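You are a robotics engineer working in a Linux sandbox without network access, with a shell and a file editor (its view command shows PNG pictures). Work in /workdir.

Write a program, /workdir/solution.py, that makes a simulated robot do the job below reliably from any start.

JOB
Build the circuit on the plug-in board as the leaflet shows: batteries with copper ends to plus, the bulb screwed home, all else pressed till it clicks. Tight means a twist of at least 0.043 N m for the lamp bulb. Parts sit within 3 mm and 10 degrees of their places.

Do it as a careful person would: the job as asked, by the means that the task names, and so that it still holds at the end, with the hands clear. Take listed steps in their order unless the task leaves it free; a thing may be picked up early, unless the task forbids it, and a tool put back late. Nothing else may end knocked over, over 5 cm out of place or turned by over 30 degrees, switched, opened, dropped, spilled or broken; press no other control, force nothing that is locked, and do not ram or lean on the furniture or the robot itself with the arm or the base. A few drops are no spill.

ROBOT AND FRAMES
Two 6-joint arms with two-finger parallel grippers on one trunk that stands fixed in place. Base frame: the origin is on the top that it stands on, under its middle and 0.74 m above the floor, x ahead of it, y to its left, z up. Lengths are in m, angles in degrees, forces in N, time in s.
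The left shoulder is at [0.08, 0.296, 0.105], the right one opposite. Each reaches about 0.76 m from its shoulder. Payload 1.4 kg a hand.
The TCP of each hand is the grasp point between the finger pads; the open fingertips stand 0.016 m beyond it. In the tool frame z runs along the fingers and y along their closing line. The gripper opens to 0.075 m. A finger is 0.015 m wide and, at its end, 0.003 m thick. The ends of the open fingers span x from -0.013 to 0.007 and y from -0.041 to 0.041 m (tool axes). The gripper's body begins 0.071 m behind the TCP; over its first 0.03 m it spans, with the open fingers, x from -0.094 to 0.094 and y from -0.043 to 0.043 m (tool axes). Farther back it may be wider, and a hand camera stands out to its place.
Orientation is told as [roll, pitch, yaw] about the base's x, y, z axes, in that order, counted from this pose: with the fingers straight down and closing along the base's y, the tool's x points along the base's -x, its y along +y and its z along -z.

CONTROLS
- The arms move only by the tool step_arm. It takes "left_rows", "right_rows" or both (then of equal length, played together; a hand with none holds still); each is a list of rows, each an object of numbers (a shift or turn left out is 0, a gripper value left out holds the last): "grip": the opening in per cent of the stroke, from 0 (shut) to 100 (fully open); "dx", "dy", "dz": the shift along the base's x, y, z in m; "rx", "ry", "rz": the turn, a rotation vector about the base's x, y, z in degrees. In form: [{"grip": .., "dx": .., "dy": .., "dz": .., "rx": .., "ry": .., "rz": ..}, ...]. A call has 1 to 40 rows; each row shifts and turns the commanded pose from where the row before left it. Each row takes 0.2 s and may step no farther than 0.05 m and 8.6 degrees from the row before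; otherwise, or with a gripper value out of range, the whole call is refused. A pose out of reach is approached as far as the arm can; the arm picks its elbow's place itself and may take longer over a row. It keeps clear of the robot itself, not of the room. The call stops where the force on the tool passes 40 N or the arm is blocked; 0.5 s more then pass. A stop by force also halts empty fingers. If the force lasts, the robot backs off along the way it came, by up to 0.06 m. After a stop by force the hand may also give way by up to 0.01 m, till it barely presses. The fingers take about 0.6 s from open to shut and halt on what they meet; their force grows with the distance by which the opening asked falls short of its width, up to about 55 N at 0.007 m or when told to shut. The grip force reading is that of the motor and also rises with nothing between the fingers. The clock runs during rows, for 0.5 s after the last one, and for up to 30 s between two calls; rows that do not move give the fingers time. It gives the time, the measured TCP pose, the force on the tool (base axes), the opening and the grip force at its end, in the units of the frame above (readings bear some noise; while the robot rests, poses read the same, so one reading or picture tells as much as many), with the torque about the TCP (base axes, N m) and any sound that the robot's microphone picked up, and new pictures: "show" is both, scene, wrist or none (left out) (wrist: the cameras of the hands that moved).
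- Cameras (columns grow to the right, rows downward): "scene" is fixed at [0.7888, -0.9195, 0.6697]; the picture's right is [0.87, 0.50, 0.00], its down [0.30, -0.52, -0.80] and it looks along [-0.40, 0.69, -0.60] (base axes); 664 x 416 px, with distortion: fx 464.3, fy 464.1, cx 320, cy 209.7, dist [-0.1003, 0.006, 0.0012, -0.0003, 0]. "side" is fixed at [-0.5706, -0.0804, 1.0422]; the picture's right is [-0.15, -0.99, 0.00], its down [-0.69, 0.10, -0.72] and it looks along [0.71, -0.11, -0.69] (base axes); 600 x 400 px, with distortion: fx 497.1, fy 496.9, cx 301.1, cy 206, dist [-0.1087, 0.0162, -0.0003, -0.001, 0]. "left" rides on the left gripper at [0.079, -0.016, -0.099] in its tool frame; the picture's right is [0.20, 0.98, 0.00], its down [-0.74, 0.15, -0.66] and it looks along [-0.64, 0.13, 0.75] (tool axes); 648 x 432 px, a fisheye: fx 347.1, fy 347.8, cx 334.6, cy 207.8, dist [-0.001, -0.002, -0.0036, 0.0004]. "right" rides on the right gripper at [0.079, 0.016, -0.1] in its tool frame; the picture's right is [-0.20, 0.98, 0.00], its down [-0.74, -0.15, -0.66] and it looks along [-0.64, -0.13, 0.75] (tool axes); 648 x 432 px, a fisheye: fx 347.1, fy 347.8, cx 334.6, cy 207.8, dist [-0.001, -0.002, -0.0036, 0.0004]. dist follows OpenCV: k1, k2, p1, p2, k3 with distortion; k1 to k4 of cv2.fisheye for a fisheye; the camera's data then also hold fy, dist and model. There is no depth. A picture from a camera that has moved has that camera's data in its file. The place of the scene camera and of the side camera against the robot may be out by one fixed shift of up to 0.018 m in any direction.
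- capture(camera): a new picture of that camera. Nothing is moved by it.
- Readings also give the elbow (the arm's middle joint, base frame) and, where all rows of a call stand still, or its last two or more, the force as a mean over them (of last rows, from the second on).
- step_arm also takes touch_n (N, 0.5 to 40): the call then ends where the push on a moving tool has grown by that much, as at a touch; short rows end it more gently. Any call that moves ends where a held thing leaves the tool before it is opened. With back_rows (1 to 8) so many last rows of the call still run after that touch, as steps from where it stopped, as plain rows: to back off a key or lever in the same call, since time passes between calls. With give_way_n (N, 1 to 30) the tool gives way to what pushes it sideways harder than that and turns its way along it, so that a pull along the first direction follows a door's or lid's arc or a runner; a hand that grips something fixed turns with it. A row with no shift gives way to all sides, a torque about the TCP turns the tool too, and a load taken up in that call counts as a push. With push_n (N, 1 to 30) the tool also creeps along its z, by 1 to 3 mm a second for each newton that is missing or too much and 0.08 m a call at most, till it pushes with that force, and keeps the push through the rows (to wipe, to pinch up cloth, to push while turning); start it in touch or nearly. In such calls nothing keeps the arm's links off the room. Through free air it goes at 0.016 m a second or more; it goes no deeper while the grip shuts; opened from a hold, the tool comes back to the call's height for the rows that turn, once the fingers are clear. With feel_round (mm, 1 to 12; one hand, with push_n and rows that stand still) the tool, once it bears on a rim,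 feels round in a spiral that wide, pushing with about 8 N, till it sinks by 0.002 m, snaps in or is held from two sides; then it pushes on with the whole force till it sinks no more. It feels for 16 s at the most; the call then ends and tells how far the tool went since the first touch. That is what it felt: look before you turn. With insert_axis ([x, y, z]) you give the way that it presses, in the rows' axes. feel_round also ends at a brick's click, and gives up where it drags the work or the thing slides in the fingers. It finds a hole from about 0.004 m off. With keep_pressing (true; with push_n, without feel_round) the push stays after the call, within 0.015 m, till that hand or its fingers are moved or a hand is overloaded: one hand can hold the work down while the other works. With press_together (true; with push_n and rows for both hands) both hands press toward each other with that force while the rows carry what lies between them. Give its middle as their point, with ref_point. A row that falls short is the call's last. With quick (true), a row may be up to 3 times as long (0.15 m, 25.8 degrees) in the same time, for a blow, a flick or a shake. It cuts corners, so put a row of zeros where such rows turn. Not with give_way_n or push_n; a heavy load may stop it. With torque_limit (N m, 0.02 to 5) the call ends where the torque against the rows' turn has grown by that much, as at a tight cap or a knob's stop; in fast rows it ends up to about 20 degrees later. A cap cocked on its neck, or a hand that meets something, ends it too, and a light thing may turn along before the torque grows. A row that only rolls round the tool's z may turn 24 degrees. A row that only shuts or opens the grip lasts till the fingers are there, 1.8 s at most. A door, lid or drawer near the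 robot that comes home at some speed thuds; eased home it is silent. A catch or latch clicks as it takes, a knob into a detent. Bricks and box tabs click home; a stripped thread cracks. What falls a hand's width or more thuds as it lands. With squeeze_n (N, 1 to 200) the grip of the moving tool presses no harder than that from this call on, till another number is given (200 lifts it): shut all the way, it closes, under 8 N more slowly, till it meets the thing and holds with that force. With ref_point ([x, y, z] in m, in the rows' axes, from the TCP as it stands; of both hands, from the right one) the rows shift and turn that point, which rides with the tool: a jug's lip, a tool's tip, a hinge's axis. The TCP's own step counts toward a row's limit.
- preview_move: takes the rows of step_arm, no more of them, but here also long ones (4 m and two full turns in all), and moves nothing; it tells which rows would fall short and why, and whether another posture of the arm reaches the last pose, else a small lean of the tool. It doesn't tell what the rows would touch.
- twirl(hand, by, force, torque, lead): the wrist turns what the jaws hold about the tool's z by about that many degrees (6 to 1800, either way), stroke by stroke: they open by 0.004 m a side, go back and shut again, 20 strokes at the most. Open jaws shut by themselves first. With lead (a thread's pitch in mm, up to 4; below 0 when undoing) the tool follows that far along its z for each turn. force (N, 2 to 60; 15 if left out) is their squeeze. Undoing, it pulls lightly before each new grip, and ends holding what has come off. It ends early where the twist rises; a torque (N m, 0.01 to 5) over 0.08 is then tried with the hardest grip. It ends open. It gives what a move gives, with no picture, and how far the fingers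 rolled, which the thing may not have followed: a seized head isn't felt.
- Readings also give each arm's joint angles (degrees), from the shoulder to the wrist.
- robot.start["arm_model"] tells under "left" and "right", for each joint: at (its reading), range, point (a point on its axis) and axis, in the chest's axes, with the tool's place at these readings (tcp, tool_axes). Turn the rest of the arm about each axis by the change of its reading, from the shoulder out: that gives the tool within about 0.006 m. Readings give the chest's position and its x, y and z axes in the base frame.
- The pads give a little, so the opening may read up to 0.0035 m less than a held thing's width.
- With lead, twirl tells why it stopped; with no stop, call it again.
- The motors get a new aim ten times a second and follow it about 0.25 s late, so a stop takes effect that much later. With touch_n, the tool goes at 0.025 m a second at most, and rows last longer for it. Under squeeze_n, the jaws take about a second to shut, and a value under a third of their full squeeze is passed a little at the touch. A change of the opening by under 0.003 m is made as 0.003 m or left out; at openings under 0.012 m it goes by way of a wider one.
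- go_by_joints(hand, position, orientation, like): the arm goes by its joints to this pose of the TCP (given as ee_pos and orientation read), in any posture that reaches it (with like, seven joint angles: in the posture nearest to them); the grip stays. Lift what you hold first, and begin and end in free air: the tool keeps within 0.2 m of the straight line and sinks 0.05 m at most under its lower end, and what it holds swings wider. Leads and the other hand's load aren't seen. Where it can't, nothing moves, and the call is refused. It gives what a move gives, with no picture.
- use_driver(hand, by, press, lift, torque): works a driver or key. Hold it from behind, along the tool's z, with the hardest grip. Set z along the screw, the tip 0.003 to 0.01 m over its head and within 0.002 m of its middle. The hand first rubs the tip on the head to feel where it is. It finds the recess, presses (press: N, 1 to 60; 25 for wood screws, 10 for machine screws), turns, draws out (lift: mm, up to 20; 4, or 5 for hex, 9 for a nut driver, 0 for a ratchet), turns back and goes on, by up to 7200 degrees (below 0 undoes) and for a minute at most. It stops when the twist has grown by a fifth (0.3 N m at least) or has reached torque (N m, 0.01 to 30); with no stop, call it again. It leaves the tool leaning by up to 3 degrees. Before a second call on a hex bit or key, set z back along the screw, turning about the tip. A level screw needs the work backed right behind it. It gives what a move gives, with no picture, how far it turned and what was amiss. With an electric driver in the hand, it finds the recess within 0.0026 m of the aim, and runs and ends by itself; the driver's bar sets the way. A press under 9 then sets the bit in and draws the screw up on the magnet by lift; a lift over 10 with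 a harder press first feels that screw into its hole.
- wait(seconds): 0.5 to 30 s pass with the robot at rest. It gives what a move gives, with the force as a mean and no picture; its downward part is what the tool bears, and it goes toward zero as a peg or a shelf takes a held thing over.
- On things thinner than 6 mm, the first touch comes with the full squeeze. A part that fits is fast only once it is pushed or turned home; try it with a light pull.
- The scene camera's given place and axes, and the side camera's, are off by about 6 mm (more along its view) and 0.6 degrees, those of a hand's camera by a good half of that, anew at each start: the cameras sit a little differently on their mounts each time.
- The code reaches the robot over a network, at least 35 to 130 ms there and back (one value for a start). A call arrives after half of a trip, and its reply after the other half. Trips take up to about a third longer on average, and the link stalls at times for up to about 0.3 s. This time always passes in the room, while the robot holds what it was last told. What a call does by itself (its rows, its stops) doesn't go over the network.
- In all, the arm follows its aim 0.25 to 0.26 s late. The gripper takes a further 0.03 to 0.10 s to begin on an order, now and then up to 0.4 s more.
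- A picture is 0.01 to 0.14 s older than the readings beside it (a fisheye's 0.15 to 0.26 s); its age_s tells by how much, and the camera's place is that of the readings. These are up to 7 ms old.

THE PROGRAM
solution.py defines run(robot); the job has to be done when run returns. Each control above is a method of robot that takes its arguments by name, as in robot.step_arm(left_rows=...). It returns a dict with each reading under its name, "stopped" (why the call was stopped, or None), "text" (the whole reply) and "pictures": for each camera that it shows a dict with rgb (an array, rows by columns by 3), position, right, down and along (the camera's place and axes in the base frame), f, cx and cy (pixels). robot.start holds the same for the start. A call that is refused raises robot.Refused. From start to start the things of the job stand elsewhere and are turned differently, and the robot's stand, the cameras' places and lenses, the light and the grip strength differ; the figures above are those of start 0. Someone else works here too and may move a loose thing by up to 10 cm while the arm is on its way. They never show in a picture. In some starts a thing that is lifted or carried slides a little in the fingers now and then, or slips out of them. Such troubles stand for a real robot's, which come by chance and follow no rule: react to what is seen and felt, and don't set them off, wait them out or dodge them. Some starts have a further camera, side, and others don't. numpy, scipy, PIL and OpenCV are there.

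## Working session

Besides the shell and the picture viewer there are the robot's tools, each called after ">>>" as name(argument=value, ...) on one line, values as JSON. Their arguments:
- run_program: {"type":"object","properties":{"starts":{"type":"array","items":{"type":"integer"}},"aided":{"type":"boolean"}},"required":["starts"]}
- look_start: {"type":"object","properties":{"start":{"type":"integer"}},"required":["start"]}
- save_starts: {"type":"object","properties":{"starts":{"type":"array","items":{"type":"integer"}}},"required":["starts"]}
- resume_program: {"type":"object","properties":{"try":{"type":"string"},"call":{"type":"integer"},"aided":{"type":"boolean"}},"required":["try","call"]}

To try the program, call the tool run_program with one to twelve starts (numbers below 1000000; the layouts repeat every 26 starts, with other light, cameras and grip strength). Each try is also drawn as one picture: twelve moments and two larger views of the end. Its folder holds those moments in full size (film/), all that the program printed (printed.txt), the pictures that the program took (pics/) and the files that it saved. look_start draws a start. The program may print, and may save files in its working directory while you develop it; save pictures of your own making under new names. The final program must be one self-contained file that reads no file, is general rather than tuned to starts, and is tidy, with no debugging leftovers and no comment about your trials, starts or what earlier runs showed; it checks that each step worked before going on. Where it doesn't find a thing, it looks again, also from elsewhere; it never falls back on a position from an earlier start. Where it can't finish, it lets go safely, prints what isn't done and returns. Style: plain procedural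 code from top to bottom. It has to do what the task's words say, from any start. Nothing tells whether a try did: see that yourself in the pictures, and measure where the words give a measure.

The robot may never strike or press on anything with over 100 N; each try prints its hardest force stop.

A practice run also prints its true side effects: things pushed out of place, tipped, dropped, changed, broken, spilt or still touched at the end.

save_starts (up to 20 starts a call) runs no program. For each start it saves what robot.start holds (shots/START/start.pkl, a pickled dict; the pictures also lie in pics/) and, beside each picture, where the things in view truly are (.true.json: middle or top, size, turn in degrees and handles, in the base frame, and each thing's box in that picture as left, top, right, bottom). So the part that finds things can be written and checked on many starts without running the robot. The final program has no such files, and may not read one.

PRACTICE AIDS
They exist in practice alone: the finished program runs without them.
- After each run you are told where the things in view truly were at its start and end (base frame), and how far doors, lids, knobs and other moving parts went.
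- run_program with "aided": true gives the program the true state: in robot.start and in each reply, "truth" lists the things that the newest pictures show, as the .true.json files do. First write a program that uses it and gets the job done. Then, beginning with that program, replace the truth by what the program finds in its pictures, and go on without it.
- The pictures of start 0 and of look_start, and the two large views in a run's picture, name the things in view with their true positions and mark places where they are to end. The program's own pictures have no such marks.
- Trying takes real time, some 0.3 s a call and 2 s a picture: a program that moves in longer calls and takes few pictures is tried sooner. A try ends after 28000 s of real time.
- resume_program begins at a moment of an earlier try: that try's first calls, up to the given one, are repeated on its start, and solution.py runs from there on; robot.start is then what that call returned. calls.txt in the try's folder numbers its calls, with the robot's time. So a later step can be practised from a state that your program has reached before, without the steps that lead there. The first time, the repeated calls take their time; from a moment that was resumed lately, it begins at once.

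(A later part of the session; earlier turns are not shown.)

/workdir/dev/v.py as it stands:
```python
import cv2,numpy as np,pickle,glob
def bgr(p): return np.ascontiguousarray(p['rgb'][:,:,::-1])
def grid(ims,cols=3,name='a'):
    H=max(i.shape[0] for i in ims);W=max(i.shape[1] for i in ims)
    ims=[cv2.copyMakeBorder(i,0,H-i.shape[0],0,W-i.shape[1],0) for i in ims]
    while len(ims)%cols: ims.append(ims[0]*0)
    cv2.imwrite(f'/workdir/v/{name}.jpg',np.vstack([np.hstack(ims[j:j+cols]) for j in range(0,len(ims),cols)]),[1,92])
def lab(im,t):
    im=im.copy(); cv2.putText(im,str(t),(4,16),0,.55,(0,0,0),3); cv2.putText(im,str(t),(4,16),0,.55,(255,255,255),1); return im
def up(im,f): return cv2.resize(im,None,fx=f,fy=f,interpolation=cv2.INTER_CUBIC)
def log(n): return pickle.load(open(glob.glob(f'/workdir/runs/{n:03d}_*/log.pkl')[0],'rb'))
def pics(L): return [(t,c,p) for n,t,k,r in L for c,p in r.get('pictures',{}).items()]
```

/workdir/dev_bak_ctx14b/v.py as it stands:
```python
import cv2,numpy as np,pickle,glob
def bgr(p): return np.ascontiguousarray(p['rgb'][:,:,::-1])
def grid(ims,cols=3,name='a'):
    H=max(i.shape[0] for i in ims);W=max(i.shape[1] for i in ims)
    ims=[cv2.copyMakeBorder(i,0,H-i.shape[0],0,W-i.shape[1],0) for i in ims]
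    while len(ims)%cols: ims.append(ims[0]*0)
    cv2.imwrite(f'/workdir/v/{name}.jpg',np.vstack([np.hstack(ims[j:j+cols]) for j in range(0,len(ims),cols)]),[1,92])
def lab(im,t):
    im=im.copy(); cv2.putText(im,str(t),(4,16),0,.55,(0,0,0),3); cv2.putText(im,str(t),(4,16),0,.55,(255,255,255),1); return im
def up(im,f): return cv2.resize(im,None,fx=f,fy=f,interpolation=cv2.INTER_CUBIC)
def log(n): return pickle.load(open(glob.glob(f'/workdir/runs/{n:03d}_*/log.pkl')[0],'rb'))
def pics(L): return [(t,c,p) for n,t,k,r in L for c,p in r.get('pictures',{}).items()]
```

>>> run_program(starts=[504,506,508,509])

```text
start 504: the program ran to its end; ended at 745 s after 498 calls; force stops 0; side effects: none; picture: runs/055_start504/film.png
truly, at the start (base frame, m): circuit board middle [0.375, -0.222, 0.02], turned -49.0 degrees; battery middle [0.698, -0.45, 0.023], turned -76.0 degrees; battery middle [0.741, -0.439, 0.023], turned -76.0 degrees; switch block middle [0.494, -0.499, 0.035], turned -48.0 degrees; link block middle [0.24, -0.099, 0.03], turned -35.0 degrees; lamp block middle [0.44, -0.44, 0.036], turned -48.0 degrees; motor block middle [0.208, -0.022, 0.048], turned -35.0 degrees; link block middle [0.5, -0.386, 0.03], turned -48.0 degrees; link block middle [0.553, -0.445, 0.03], turned -48.0 degrees; buzzer block middle [0.291, -0.025, 0.035], turned -35.0 degrees; lamp bulb middle [0.172, 0.149, 0.03], turned -41.0 degrees; toy propeller middle [0.211, 0.187, 0.023], turned -41.0 degrees; bulb holder middle [0.196, 0.176, 0.011], turned -41.0 degrees; small block holder middle [0.237, -0.042, 0.013], turned -35.0 degrees; large block holder middle [0.497, -0.442, 0.013], turned -48.0 degrees; leaflet middle [0.636, -0.112,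 0.133], turned -45.0 degrees
truly, at the end (base frame, m): circuit board middle [0.375, -0.222, 0.02], turned -49.0 degrees; battery middle [0.419, -0.167, 0.033], turned -48.0 degrees; battery middle [0.378, -0.12, 0.033], turned -48.0 degrees; switch block middle [0.472, -0.228, 0.031], turned -48.0 degrees; link block middle [0.361, -0.171, 0.026], turned -48.0 degrees; lamp block middle [0.424, -0.243, 0.032], turned -48.0 degrees; motor block middle [0.327, -0.201, 0.044], turned 132.0 degrees; link block middle [0.39, -0.273, 0.026], turned -48.0 degrees; link block middle [0.292, -0.231, 0.026], turned -49.0 degrees; buzzer block middle [0.355, -0.304, 0.031], turned -48.0 degrees; lamp bulb middle [0.424, -0.243, 0.06], turned -89.0 degrees; toy propeller middle [0.326, -0.206, 0.08], turned -94.0 degrees
the battery has slid in the fingers; trying again
The circuit is built.

start 506: the program ran to its end; ended at 792 s after 559 calls; force stops 0; side effects: none; picture: runs/055_start506/film.png
truly, at the start (base frame, m): circuit board middle [0.381, -0.201, 0.02], turned -41.0 degrees; battery middle [0.641, -0.525, 0.023], turned -57.0 degrees; battery middle [0.678, -0.501, 0.023], turned -57.0 degrees; switch block middle [0.557, -0.438, 0.035], turned -32.0 degrees; link block middle [0.212, -0.065, 0.03], turned -53.0 degrees; lamp block middle [0.489, -0.395, 0.036], turned -32.0 degrees; motor block middle [0.206, 0.018, 0.048], turned -53.0 degrees; link block middle [0.532, -0.328, 0.03], turned -32.0 degrees; link block middle [0.6, -0.37, 0.03], turned -32.0 degrees; buzzer block middle [0.284, -0.01, 0.035], turned -53.0 degrees; lamp bulb middle [0.074, 0.069, 0.03], turned -52.0 degrees; toy propeller middle [0.12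, 0.098, 0.023], turned -52.0 degrees; bulb holder middle [0.103, 0.091, 0.011], turned -52.0 degrees; leaflet middle [0.496, 0.031, 0.133], turned -52.0 degrees; small block holder middle [0.227, -0.01, 0.013], turned -53.0 degrees; large block holder middle [0.544, -0.383, 0.013], turned -32.0 degrees
truly, at the end (base frame, m): circuit board middle [0.382, -0.201, 0.02], turned -41.0 degrees; battery middle [0.417, -0.141, 0.033], turned -41.0 degrees; battery middle [0.371, -0.1, 0.033], turned -41.0 degrees; switch block middle [0.478, -0.194, 0.031], turned -41.0 degrees; link block middle [0.361, -0.153, 0.026], turned 139.0 degrees; lamp block middle [0.433, -0.216, 0.032], turned -41.0 degrees; motor block middle [0.33, -0.187, 0.044], turned 139.0 degrees; link block middle [0.403, -0.25, 0.026], turned -41.0 degrees; link block middle [0.3, -0.222, 0.026], turned -41.0 degrees; buzzer block middle [0.373, -0.285, 0.031], turned 139.0 degrees; lamp bulb middle [0.433, -0.216, 0.06], turned 81.0 degrees; toy propeller middle [0.333, -0.184, 0.08], turned 48.0 degrees
The circuit is built.

start 508: the program ran to its end; ended at 674 s after 462 calls; force stops 0; side effects: none; picture: runs/055_start508/film.png
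truly, at the start (base frame, m): circuit board middle [0.273, -0.326, 0.02], turned -98.0 degrees; battery middle [0.19, -0.725, 0.023], turned -122.0 degrees; battery middle [0.227, -0.749, 0.023], turned -122.0 degrees; switch block middle [0.239, -0.603, 0.035], turned -83.0 degrees; link block middle [0.174, -0.122, 0.03], turned -97.0 degrees; lamp block middle [0.23, -0.524, 0.036], turned -83.0 degrees; motor block middle [0.227, -0.058, 0.048], turned -97.0 degrees; link block middle [0.309, -0.514, 0.03], turned -83.0 degrees; link block middle [0.319, -0.594, 0.03], turned -83.0 degrees; buzzer block middle [0.263, -0.133, 0.035], turned -97.0 degrees; lamp bulb middle [0.097, 0.077, 0.03], turned -81.0 degrees; toy propeller middle [0.151, 0.081, 0.023], turned -81.0 degrees; leaflet middle [0.504, -0.21, 0.133], turned -92.0 degrees; small block holder middle [0.223, -0.093, 0.013], turned -97.0 degrees; large block holder middle [0.274, -0.559, 0.013], turned -83.0 degrees; bulb holder middle [0.132, 0.083, 0.011], turned -81.0 degrees
truly, at the end (base frame, m): circuit board middle [0.273, -0.326, 0.02], turned -98.0 degrees; battery middle [0.343, -0.323, 0.033], turned -97.0 degrees; battery middle [0.351, -0.261, 0.033], turned -98.0 degrees; switch block middle [0.332, -0.403, 0.031], turned -98.0 degrees; link block middle [0.302, -0.282, 0.026], turned -98.0 degrees; lamp block middle [0.289, -0.377, 0.032], turned -98.0 degrees; motor block middle [0.256, -0.275, 0.044], turned -98.0 degrees; link block middle [0.211, -0.269, 0.026], turned 82.0 degrees; link block middle [0.243, -0.37, 0.026], turned -98.0 degrees; buzzer block middle [0.198, -0.364, 0.031], turned 82.0 degrees; lamp bulb middle [0.289, -0.377, 0.06], turned -108.0 degrees
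The circuit is built.

start 509: the program ran to its end; ended at 762 s after 505 calls; force stops 0; side effects: none; picture: runs/055_start509/film.png
truly, at the start (base frame, m): circuit board middle [0.343, -0.244, 0.02], turned -37.0 degrees; battery middle [0.628, -0.549, 0.023], turned -58.0 degrees; battery middle [0.666, -0.526, 0.023], turned -58.0 degrees; switch block middle [0.517, -0.475, 0.035], turned -32.0 degrees; link block middle [0.139, -0.13, 0.03], turned -65.0 degrees; lamp block middle [0.449, -0.432, 0.036], turned -32.0 degrees; motor block middle [0.15, -0.048, 0.048], turned -65.0 degrees; link block middle [0.492, -0.365, 0.03], turned -32.0 degrees; link block middle [0.559, -0.407, 0.03], turned -32.0 degrees; buzzer block middle [0.22, -0.091, 0.035], turned -65.0 degrees; lamp bulb middle [0.107, 0.072, 0.03], turned -12.0 degrees; toy propeller middle [0.123, 0.124, 0.023], turned -12.0 degrees; bulb holder middle [0.115, 0.108, 0.011], turned -12.0 degrees; small block holder middle [0.165, -0.079, 0.013], turned -65.0 degrees; large block holder middle [0.504, -0.42, 0.013], turned -32.0 degrees; leaflet middle [0.543, -0.083, 0.133], turned -39.0 degrees
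truly, at the end (base frame, m): circuit board middle [0.344, -0.244, 0.02], turned -37.0 degrees; battery middle [0.375, -0.181, 0.033], turned -37.0 degrees; battery middle [0.326, -0.144, 0.033], turned -37.0 degrees; switch block middle [0.439, -0.23, 0.031], turned -37.0 degrees; link block middle [0.319, -0.197, 0.026], turned 143.0 degrees; lamp block middle [0.396, -0.255, 0.032], turned -37.0 degrees; motor block middle [0.291, -0.233, 0.044], turned 143.0 degrees; link block middle [0.368, -0.291, 0.026], turned -37.0 degrees; link block middle [0.264, -0.27, 0.026], turned -37.0 degrees; buzzer block middle [0.34, -0.328, 0.031], turned 143.0 degrees; lamp bulb middle [0.396, -0.255, 0.06], turned -8.0 degrees; toy propeller middle [0.296, -0.233, 0.08], turned 4.0 degrees
The circuit is built.
```

```bash
cd /workdir; cmp <(cat dev/p[0-9]*_*.py) solution.py && echo same; ls runs/055_start508 runs/055_start508/film; ls runs/055_start508/pics | tail -8; cat dev/t91.py
```

```text
same
runs/055_start508:
calls.txt
film
film.png
pics
printed.txt
solution.py

runs/055_start508/film:
00_0s.png
01_26s.png
02_57s.png
03_105s.png
04_136s.png
05_170s.png
06_214s.png
07_265s.png
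08_333s.png
09_458s.png
10_565s.png
11_674s.png
493_right.json
493_right.png
495_right.json
495_right.png
504_right.json
504_right.png
506_right.json
506_right.png
# t91.py RUNDIR call,call,... [x0,y0,x1,y1] [cols]: crops of pictures of a final-build try
import sys,glob,cv2
from v import grid,lab,up
d=glob.glob('/workdir/runs/'+sys.argv[1]+'*')[0]
caps=[(int(l.split()[0]),float(l.split()[1])) for l in open(d+'/calls.txt') if 'capture' in l]
pics=sorted(p for p in glob.glob(d+'/pics/*.png') if not p.split('/')[-1].startswith('000')); pics.sort(key=lambda p:int(p.split('/')[-1].split('_')[0]))
M={c:(p,t) for (c,t),p in zip(caps,pics)}
box=list(map(int,sys.argv[3].split(','))) if len(sys.argv)>3 else [220,140,440,330]
f=float(sys.argv[5]) if len(sys.argv)>5 else 1.4
grid([lab(up(cv2.imread(M[c][0])[box[1]:box[3],box[0]:box[2]],f),'%d %.0fs'%(c,M[c][1])) for c in map(int,sys.argv[2].split(','))],int(sys.argv[4]) if len(sys.argv)>4 else 4)
```

```bash
cd /workdir; wc -l solution.py; cat dev/p[0-9]*_*.py | diff - solution.py && echo same; ls runs | tail -8; ls runs/055_start508/pics | tail -12; ls runs/055_start508/film
```

```text
1989 solution.py
same
051_start488
052_start486
053_start486
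054_start486
055_start504
055_start506
055_start508
055_start509
486_right.json
486_right.png
488_right.json
488_right.png
493_right.json
493_right.png
495_right.json
495_right.png
504_right.json
504_right.png
506_right.json
506_right.png
00_0s.png
01_26s.png
02_57s.png
03_105s.png
04_136s.png
05_170s.png
06_214s.png
07_265s.png
08_333s.png
09_458s.png
10_565s.png
11_674s.png
```

View /workdir/runs/055_start508/pics/506_right.png

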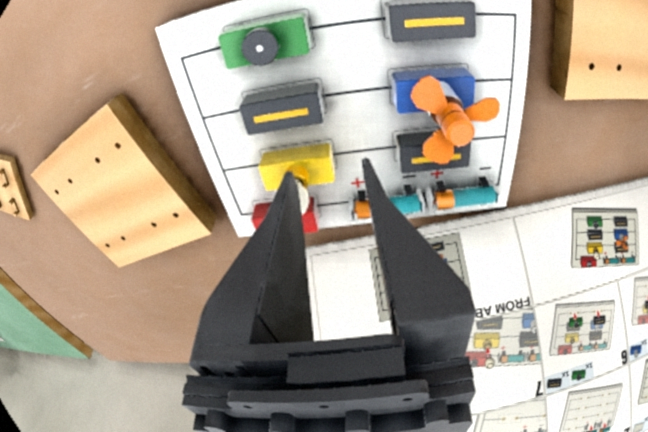

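>>> run_program(starts=[515,517,519,499])

```text
start 515: the program ran to its end; ended at 693 s after 483 calls; force stops 0; side effects: none; picture: runs/056_start515/film.png
truly, at the start (base frame, m): circuit board middle [0.39, -0.184, 0.02], turned -40.0 degrees; battery middle [0.623, -0.513, 0.023], turned -44.0 degrees; battery middle [0.654, -0.481, 0.023], turned -44.0 degrees; switch block middle [0.53, -0.456, 0.035], turned -49.0 degrees; link block middle [0.114, -0.152, 0.03], turned -56.0 degrees; lamp block middle [0.478, -0.395, 0.036], turned -49.0 degrees; motor block middle [0.113, -0.069, 0.048], turned -56.0 degrees; link block middle [0.538, -0.343, 0.03], turned -49.0 degrees; link block middle [0.591, -0.404, 0.03], turned -49.0 degrees; buzzer block middle [0.189, -0.102, 0.035], turned -56.0 degrees; lamp bulb middle [0.069, 0.064, 0.03], turned -22.0 degrees; toy propeller middle [0.094, 0.112, 0.023], turned -22.0 degrees; bulb holder middle [0.083, 0.097, 0.011], turned -22.0 degrees; leaflet middle [0.536, -0.004, 0.133], turned -49.0 degrees; large block holder middle [0.534, -0.399, 0.013], turned -49.0 degrees; small block holder middle [0.132, -0.098, 0.013], turned -56.0 degrees
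truly, at the end (base frame, m): circuit board middle [0.39, -0.185, 0.02], turned -40.0 degrees; battery middle [0.378, -0.084, 0.033], turned -40.0 degrees; battery middle [0.425, -0.124, 0.033], turned -40.0 degrees; switch block middle [0.487, -0.176, 0.031], turned -40.0 degrees; link block middle [0.369, -0.136, 0.026], turned 140.0 degrees; lamp block middle [0.442, -0.198, 0.032], turned -41.0 degrees; motor block middle [0.339, -0.171, 0.044], turned 140.0 degrees; link block middle [0.412, -0.233, 0.026], turned -40.0 degrees; link block middle [0.309, -0.206, 0.026], turned -40.0 degrees; buzzer block middle [0.382, -0.268, 0.031], turned 139.0 degrees; lamp bulb middle [0.442, -0.198, 0.06], turned -93.0 degrees; toy propeller middle [0.343, -0.173, 0.08], turned -20.0 degrees
The circuit is built.

start 517: the program ran to its end; ended at 726 s after 513 calls; force stops 0; side effects: none; picture: runs/056_start517/film.png
truly, at the start (base frame, m): circuit board middle [0.385, -0.174, 0.02], turned -44.0 degrees; battery middle [0.623, -0.385, 0.023], turned -42.0 degrees; battery middle [0.653, -0.352, 0.023], turned -42.0 degrees; switch block middle [0.493, -0.509, 0.035], turned -47.0 degrees; link block middle [0.234, -0.072, 0.03], turned -47.0 degrees; lamp block middle [0.439, -0.45, 0.036], turned -47.0 degrees; motor block middle [0.219, 0.01, 0.048], turned -47.0 degrees; link block middle [0.498, -0.396, 0.03], turned -47.0 degrees; link block middle [0.552, -0.454, 0.03], turned -47.0 degrees; buzzer block middle [0.3, -0.011, 0.035], turned -47.0 degrees; lamp bulb middle [0.117, 0.108, 0.03], turned -56.0 degrees; toy propeller middle [0.164, 0.134, 0.023], turned -56.0 degrees; bulb holder middle [0.147, 0.128, 0.011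], turned -56.0 degrees; small block holder middle [0.243, -0.015, 0.013], turned -47.0 degrees; large block holder middle [0.496, -0.452, 0.013], turned -47.0 degrees; leaflet middle [0.638, -0.123, 0.133], turned -44.0 degrees
truly, at the end (base frame, m): circuit board middle [0.385, -0.174, 0.02], turned -44.0 degrees; battery middle [0.424, -0.116, 0.033], turned -44.0 degrees; battery middle [0.38, -0.073, 0.033], turned -44.0 degrees; switch block middle [0.482, -0.172, 0.031], turned -44.0 degrees; link block middle [0.367, -0.124, 0.026], turned 136.0 degrees; lamp block middle [0.436, -0.191, 0.032], turned -44.0 degrees; motor block middle [0.335, -0.157, 0.044], turned 136.0 degrees; link block middle [0.403, -0.224, 0.026], turned -44.0 degrees; link block middle [0.303, -0.19, 0.026], turned -44.0 degrees; buzzer block middle [0.371, -0.257, 0.031], turned 136.0 degrees; lamp bulb middle [0.436, -0.191, 0.06], turned -174.0 degrees; toy propeller middle [0.339, -0.157, 0.08], turned -1.0 degrees
The circuit is built.

start 519: the program ran to its end; ended at 637 s after 432 calls; force stops 0; side effects: none; picture: runs/056_start519/film.png
truly, at the start (base frame, m): circuit board middle [0.387, -0.223, 0.02], turned -49.0 degrees; battery middle [0.668, -0.494, 0.023], turned -63.0 degrees; battery middle [0.707, -0.474, 0.023], turned -63.0 degrees; switch block middle [0.52, -0.461, 0.035], turned -48.0 degrees; link block middle [0.164, -0.141, 0.03], turned -64.0 degrees; lamp block middle [0.467, -0.402, 0.036], turned -48.0 degrees; motor block middle [0.173, -0.058, 0.048], turned -64.0 degrees; link block middle [0.526, -0.348, 0.03], turned -48.0 degrees; link block middle [0.58, -0.407, 0.03], turned -48.0 degrees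; buzzer block middle [0.244, -0.101, 0.035], turned -64.0 degrees; lamp bulb middle [0.209, 0.108, 0.03], turned -35.0 degrees; toy propeller middle [0.244, 0.149, 0.023], turned -35.0 degrees; bulb holder middle [0.23, 0.137, 0.011], turned -35.0 degrees; large block holder middle [0.523, -0.405, 0.013], turned -48.0 degrees; small block holder middle [0.188, -0.089, 0.013], turned -64.0 degrees
truly, at the end (base frame, m): circuit board middle [0.387, -0.223, 0.02], turned -49.0 degrees; battery middle [0.431, -0.168, 0.034], turned -49.0 degrees; battery middle [0.391, -0.121, 0.033], turned -49.0 degrees; switch block middle [0.484, -0.229, 0.031], turned -50.0 degrees; link block middle [0.373, -0.172, 0.026], turned 131.0 degrees; lamp block middle [0.436, -0.244, 0.032], turned -50.0 degrees; motor block middle [0.338, -0.202, 0.044], turned 131.0 degrees; link block middle [0.401, -0.274, 0.026], turned -49.0 degrees; link block middle [0.304, -0.232, 0.026], turned -49.0 degrees; buzzer block middle [0.366, -0.304, 0.031], turned 131.0 degrees; lamp bulb middle [0.436, -0.244, 0.06], turned -50.0 degrees; toy propeller middle [0.343, -0.2, 0.08], turned 21.0 degrees
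The circuit is built.

start 499: the program ran to its end; ended at 1005 s after 635 calls; force stops 0; side effects: none; picture: runs/056_start499/film.png
truly, at the start (base frame, m): circuit board middle [0.406, -0.165, 0.02], turned -50.0 degrees; battery middle [0.714, -0.446, 0.023], turned -27.0 degrees; battery middle [0.734, -0.407, 0.023], turned -27.0 degrees; switch block middle [0.587, -0.402, 0.035], turned -14.0 degrees; link block middle [0.124, -0.155, 0.03], turned -38.0 degrees; lamp block middle [0.51, -0.383, 0.036], turned -14.0 degrees; motor block middle [0.096, -0.076, 0.048], turned -38.0 degrees; link block middle [0.529, -0.305, 0.03], turned -14.0 degrees; link block middle [0.607, -0.325, 0.03], turned -14.0 degrees; buzzer block middle [0.179, -0.084, 0.035], turned -38.0 degrees; lamp bulb middle [0.204, 0.066, 0.03], turned -79.0 degrees; toy propeller middle [0.258, 0.072, 0.023], turned -79.0 degrees; bulb holder middle [0.24, 0.073, 0.011], turned -79.0 degrees; leaflet middle [0.637, -0.069, 0.133], turned -41.0 degrees; small block holder middle [0.124, -0.098, 0.013], turned -38.0 degrees
truly, at the end (base frame, m): circuit board middle [0.406, -0.165, 0.02], turned -50.0 degrees; battery middle [0.45, -0.111, 0.033], turned -49.0 degrees; battery middle [0.41, -0.063, 0.034], turned -50.0 degrees; switch block middle [0.502, -0.172, 0.031], turned -50.0 degrees; link block middle [0.392, -0.114, 0.026], turned 130.0 degrees; lamp block middle [0.454, -0.187, 0.032], turned -49.0 degrees; motor block middle [0.357, -0.143, 0.044], turned -49.0 degrees; link block middle [0.419, -0.216, 0.026], turned -50.0 degrees; link block middle [0.322, -0.173, 0.026], turned -50.0 degrees; buzzer block middle [0.384, -0.246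, 0.031], turned 130.0 degrees; lamp bulb middle [0.454, -0.187, 0.06], turned 122.0 degrees; toy propeller middle [0.361, -0.141, 0.08], turned 31.0 degrees
the battery has slid in the fingers; trying again
The circuit is built.
```

>>> run_program(starts=[518,516,522,512])

```text
start 518: the program ran to its end; ended at 1122 s after 760 calls; force stops 0; side effects: none; picture: runs/057_start518/film.png
truly, at the start (base frame, m): circuit board middle [0.369, -0.211, 0.02], turned -62.0 degrees; battery middle [0.703, -0.499, 0.023], turned -21.0 degrees; battery middle [0.719, -0.458, 0.023], turned -21.0 degrees; switch block middle [0.559, -0.423, 0.035], turned -41.0 degrees; link block middle [0.236, -0.06, 0.03], turned -43.0 degrees; lamp block middle [0.498, -0.37, 0.036], turned -41.0 degrees; motor block middle [0.216, 0.021, 0.048], turned -43.0 degrees; link block middle [0.551, -0.31, 0.03], turned -41.0 degrees; link block middle [0.611, -0.362, 0.03], turned -41.0 degrees; buzzer block middle [0.297, 0.005, 0.035], turned -43.0 degrees; lamp bulb middle [0.062, 0.082, 0.03], turned -43.0 degrees; toy propeller middle [0.103, 0.118, 0.023], turned -43.0 degrees; small block holder middle [0.241, -0.003, 0.013], turned -43.0 degrees; leaflet middle [0.616, -0.013, 0.133], turned -45.0 degrees; bulb holder middle [0.087, 0.108, 0.011], turned -43.0 degrees; large block holder middle [0.555, -0.366, 0.013], turned -41.0 degrees
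truly, at the end (base frame, m): circuit board middle [0.37, -0.211, 0.02], turned -62.0 degrees; battery middle [0.425, -0.167, 0.033], turned -62.0 degrees; battery middle [0.395, -0.113, 0.033], turned -62.0 degrees; switch block middle [0.463, -0.238, 0.031], turned -62.0 degrees; link block middle [0.367, -0.158, 0.026], turned 118.0 degrees; lamp block middle [0.413, -0.243, 0.032], turned -62.0 degrees; motor block middle [0.327, -0.18, 0.044], turned 118.0 degrees; link block middle [0.372, -0.264, 0.026], turned -62.0 degrees; link block middle [0.286, -0.201, 0.026], turned -62.0 degrees; buzzer block middle [0.332, -0.286, 0.031], turned 118.0 degrees; lamp bulb middle [0.413, -0.243, 0.06], turned -143.0 degrees; toy propeller middle [0.33, -0.176, 0.08], turned 48.0 degrees
the switch doesn't enter its seat; trying again
the link has slid in the fingers; trying again
The circuit is built.

start 516: the program ran to its end; ended at 636 s after 420 calls; force stops 0; side effects: none; picture: runs/057_start516/film.png
truly, at the start (base frame, m): circuit board middle [0.348, 0.274, 0.02], turned -121.0 degrees; battery middle [0.09, -0.09, 0.023], turned -102.0 degrees; battery middle [0.133, -0.099, 0.023], turned -102.0 degrees; switch block middle [0.138, 0.073, 0.035], turned -138.0 degrees; link block middle [0.465, 0.471, 0.03], turned -149.0 degrees; lamp block middle [0.198, 0.127, 0.036], turned -138.0 degrees; motor block middle [0.549, 0.468, 0.048], turned -149.0 degrees; link block middle [0.251, 0.067, 0.03], turned -138.0 degrees; link block middle [0.192, 0.014, 0.03], turned -138.0 degrees; buzzer block middle [0.511, 0.394, 0.035], turned -149.0 degrees; lamp bulb middle [0.613, 0.602, 0.03], turned -156.0 degrees; toy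 propeller middle [0.631, 0.55, 0.023], turned -156.0 degrees; battery holder middle [0.11, -0.095, 0.011], turned -102.0 degrees; large block holder middle [0.195, 0.07, 0.013], turned -138.0 degrees; leaflet middle [0.551, 0.033, 0.133], turned -131.0 degrees; small block holder middle [0.519, 0.45, 0.013], turned -149.0 degrees
truly, at the end (base frame, m): circuit board middle [0.347, 0.273, 0.02], turned -121.0 degrees; battery middle [0.445, 0.303, 0.033], turned -121.0 degrees; battery middle [0.413, 0.249, 0.033], turned -121.0 degrees; switch block middle [0.372, 0.18, 0.031], turned -120.0 degrees; link block middle [0.313, 0.35, 0.026], turned -121.0 degrees; lamp block middle [0.343, 0.22, 0.032], turned 59.0 degrees; motor block middle [0.352, 0.327, 0.044], turned -121.0 degrees; link block middle [0.303, 0.244, 0.026], turned 59.0 degrees; link block middle [0.392, 0.303, 0.026], turned 59.0 degrees; buzzer block middle [0.264, 0.267, 0.031], turned -121.0 degrees; lamp bulb middle [0.343, 0.22, 0.06], turned 134.0 degrees; toy propeller middle [0.348, 0.326, 0.08], turned -171.0 degrees
The circuit is built.

start 522: the program ran to its end; ended at 809 s after 543 calls; force stops 0; side effects: none; picture: runs/057_start522/film.png
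truly, at the start (base frame, m): circuit board middle [0.414, -0.184, 0.02], turned -50.0 degrees; battery middle [0.741, -0.447, 0.023], turned -33.0 degrees; battery middle [0.764, -0.41, 0.023], turned -33.0 degrees; switch block middle [0.541, -0.427, 0.035], turned -54.0 degrees; link block middle [0.136, -0.156, 0.03], turned -35.0 degrees; lamp block middle [0.493, -0.363, 0.036], turned -54.0 degrees; motor block middle [0.104, -0.079, 0.048], turned -35.0 degrees; link block middle [0.558, -0.315, 0.03], turned -54.0 degrees; link block middle [0.605, -0.38, 0.03], turned -54.0 degrees; buzzer block middle [0.187, -0.082, 0.035], turned -35.0 degrees; lamp bulb middle [0.146, 0.082, 0.03], turned -28.0 degrees; toy propeller middle [0.175, 0.128, 0.023], turned -28.0 degrees; bulb holder middle [0.163, 0.114, 0.011], turned -28.0 degrees; leaflet middle [0.604, -0.029, 0.133], turned -40.0 degrees; small block holder middle [0.133, -0.099, 0.013], turned -35.0 degrees
truly, at the end (base frame, m): circuit board middle [0.415, -0.184, 0.02], turned -51.0 degrees; battery middle [0.421, -0.082, 0.033], turned -50.0 degrees; battery middle [0.46, -0.13, 0.034], turned -51.0 degrees; switch block middle [0.511, -0.193, 0.031], turned -51.0 degrees; link block middle [0.402, -0.132, 0.026], turned 129.0 degrees; lamp block middle [0.463, -0.206, 0.032], turned -51.0 degrees; motor block middle [0.367, -0.161, 0.044], turned -51.0 degrees; link block middle [0.428, -0.236, 0.026], turned -51.0 degrees; link block middle [0.331, -0.191, 0.026], turned -51.0 degrees; buzzer block middle [0.392, -0.265, 0.031], turned 129.0 degrees; lamp bulb middle [0.463, -0.206, 0.06], turned 146.0 degrees; toy propeller middle [0.367, -0.166, 0.08], turned -80.0 degrees
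the battery needs another grip; trying again
The circuit is built.

start 512: the program ran to its end; ended at 828 s after 588 calls; force stops 0; side effects: none; picture: runs/057_start512/film.png
truly, at the start (base frame, m): circuit board middle [0.413, -0.161, 0.02], turned -41.0 degrees; battery middle [0.747, -0.365, 0.023], turned -80.0 degrees; battery middle [0.791, -0.357, 0.023], turned -80.0 degrees; switch block middle [0.511, -0.45, 0.035], turned -37.0 degrees; link block middle [0.235, -0.078, 0.03], turned -48.0 degrees; lamp block middle [0.447, -0.402, 0.036], turned -37.0 degrees; motor block middle [0.221, 0.004, 0.048], turned -48.0 degrees; link block middle [0.495, -0.338, 0.03], turned -37.0 degrees; link block middle [0.559, -0.386, 0.03], turned -37.0 degrees; buzzer block middle [0.302, -0.018, 0.035], turned -48.0 degrees; lamp bulb middle [0.113, 0.04, 0.03], turned -35.0 degrees; toy propeller middle [0.148, 0.082, 0.023], turned -35.0 degrees; large block holder middle [0.503, -0.394, 0.013], turned -37.0 degrees; bulb holder middle [0.134, 0.07, 0.011], turned -35.0 degrees; leaflet middle [0.536, 0.069, 0.133], turned -42.0 degrees; small block holder middle [0.245, -0.022, 0.013], turned -48.0 degrees
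truly, at the end (base frame, m): circuit board middle [0.414, -0.162, 0.02], turned -41.0 degrees; battery middle [0.449, -0.101, 0.033], turned -41.0 degrees; battery middle [0.403, -0.061, 0.033], turned -41.0 degrees; switch block middle [0.51, -0.154, 0.031], turned -41.0 degrees; link block middle [0.393, -0.113, 0.026], turned 139.0 degrees; lamp block middle [0.465, -0.176, 0.032], turned -41.0 degrees; motor block middle [0.363, -0.148, 0.044], turned 139.0 degrees; link block middle [0.435, -0.211, 0.026], turned -41.0 degrees; link block middle [0.332, -0.182, 0.026], turned -41.0 degrees; buzzer block middle [0.405, -0.245, 0.031], turned 139.0 degrees; lamp bulb middle [0.465, -0.176, 0.06], turned 176.0 degrees; toy propeller middle [0.363, -0.152, 0.08], turned -90.0 degrees
the battery has slid in the fingers; trying again
the battery has been missed; trying again
the battery has slid in the fingers; trying again
The circuit is built.
```

View /workdir/runs/057_start512/film.png

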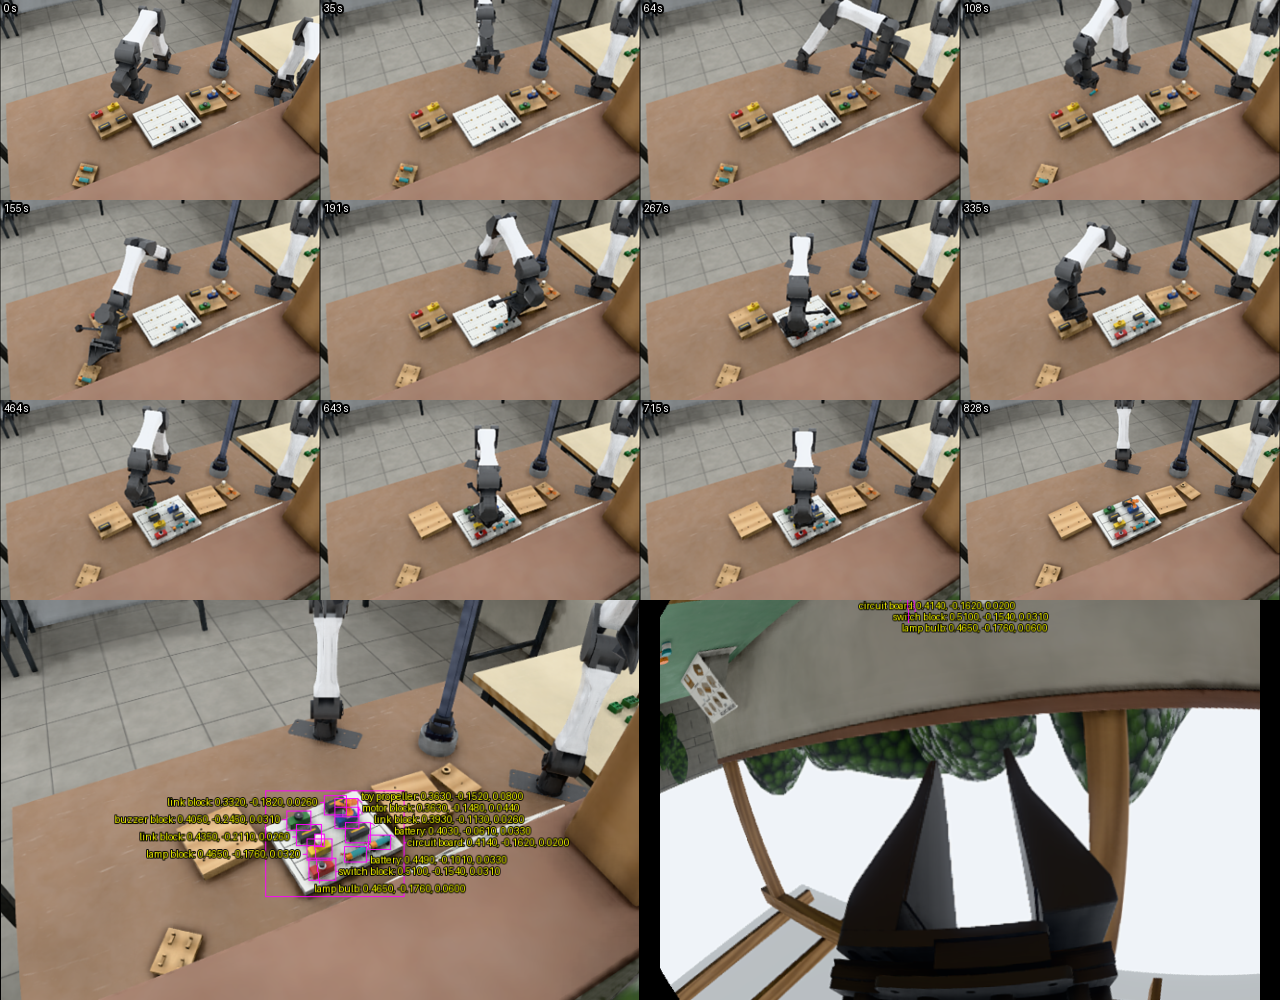

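View /workdir/runs/057_start518/film.png

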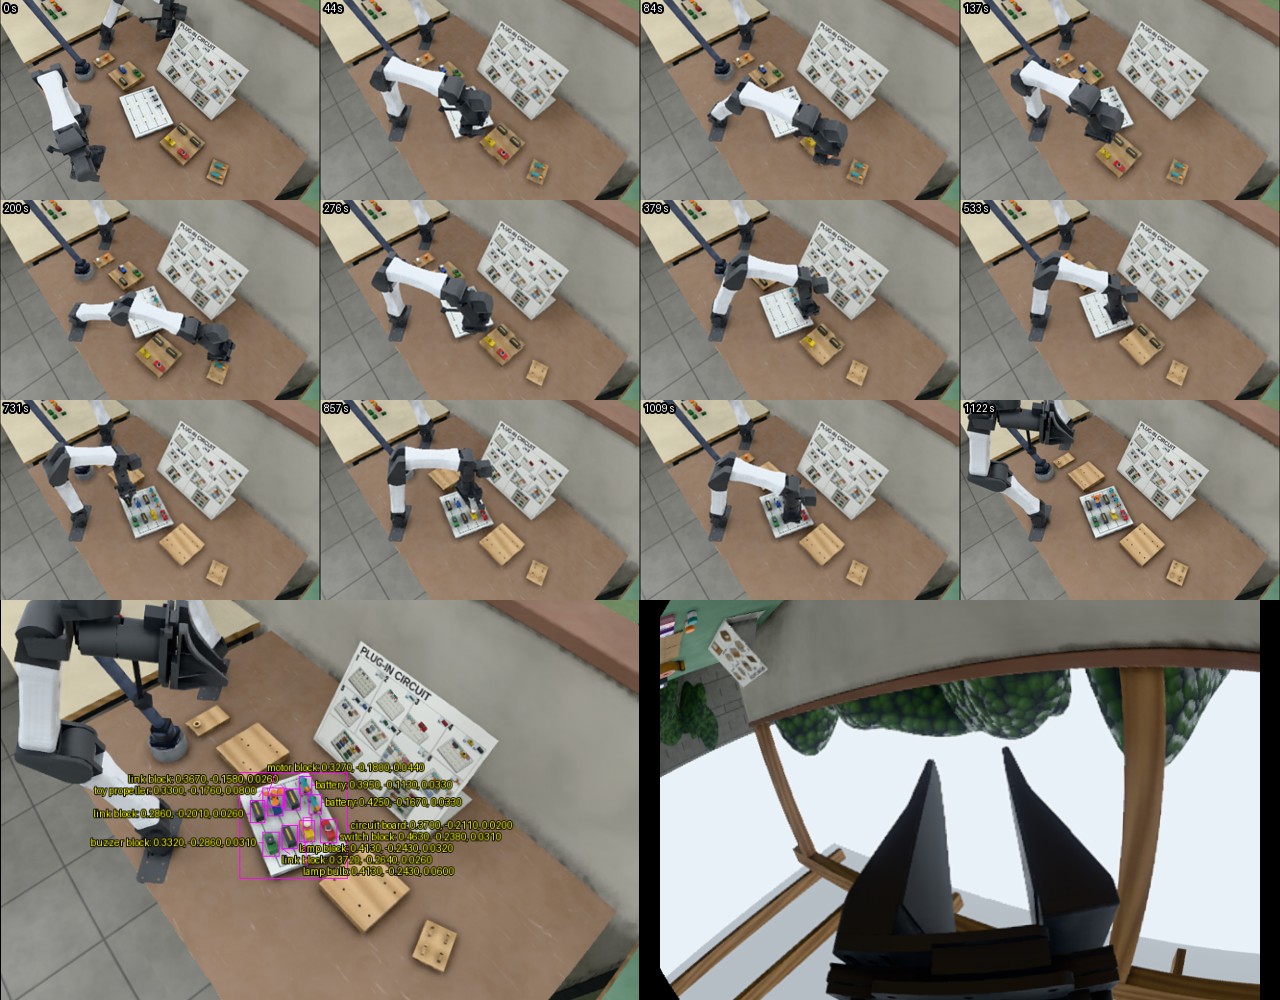

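```bash
cd /workdir; for r in runs/055_* runs/056_* runs/057_*; do echo "== $r: $(ls $r | tr '\n' ' ')"; cat $r/printed.txt; grep -i -c -E "thud|crack" $r/calls.txt; done; head -5 runs/057_start512/calls.txt | cut -c1-250
```

```text
== runs/055_start504: calls.txt film film.png pics printed.txt solution.py 
the battery has slid in the fingers; trying again
The circuit is built.
0
== runs/055_start506: calls.txt film film.png pics printed.txt solution.py 
The circuit is built.
0
== runs/055_start508: calls.txt film film.png pics printed.txt solution.py 
The circuit is built.
0
== runs/055_start509: calls.txt film film.png pics printed.txt solution.py 
The circuit is built.
0
== runs/056_start499: calls.txt film film.png pics printed.txt solution.py 
the battery has slid in the fingers; trying again
The circuit is built.
0
== runs/056_start515: calls.txt film film.png pics printed.txt solution.py 
The circuit is built.
0
== runs/056_start517: calls.txt film film.png pics printed.txt solution.py 
The circuit is built.
0
== runs/056_start519: calls.txt film film.png pics printed.txt solution.py 
The circuit is built.
0
== runs/057_start512: calls.txt film film.png pics printed.txt solution.py 
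the battery has slid in the fingers; trying again
the battery has been missed; trying again
the battery has slid in the fingers; trying again
The circuit is built.
0
== runs/057_start516: calls.txt film film.png pics printed.txt solution.py 
The circuit is built.
0
== runs/057_start518: calls.txt film film.png pics printed.txt solution.py 
the switch doesn't enter its seat; trying again
the link has slid in the fingers; trying again
The circuit is built.
0
== runs/057_start522: calls.txt film film.png pics printed.txt solution.py 
the battery needs another grip; trying again
The circuit is built.
0
1 3.0 s step_arm
2 6.0 s step_arm
3 6.1 s capture
4 6.2 s capture
5 9.8 s step_arm
```

```bash
cd /workdir; for r in runs/055_* runs/056_* runs/057_*; do cmp -s $r/solution.py solution.py && echo "$r same" || echo "$r DIFFERENT"; done; python -m py_compile solution.py && echo compiles; grep -n -E "open\(|pickle|truth|np\.load|imread|imwrite" solution.py | head; grep -n "^import\|^from" solution.py
```

```text
runs/055_start504 same
runs/055_start506 same
runs/055_start508 same
runs/055_start509 same
runs/056_start499 same
runs/056_start515 same
runs/056_start517 same
runs/056_start519 same
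runs/057_start512 same
runs/057_start516 same
runs/057_start518 same
runs/057_start522 same
compiles
7:from contextlib import suppress
8:from itertools import chain, islice, product
9:from types import SimpleNamespace
11:import cv2
12:import numpy as np
13:from scipy.ndimage import distance_transform_edt
14:from scipy.optimize import least_squares
15:from scipy.spatial import ConvexHull
16:from scipy.spatial.transform import Rotation
```

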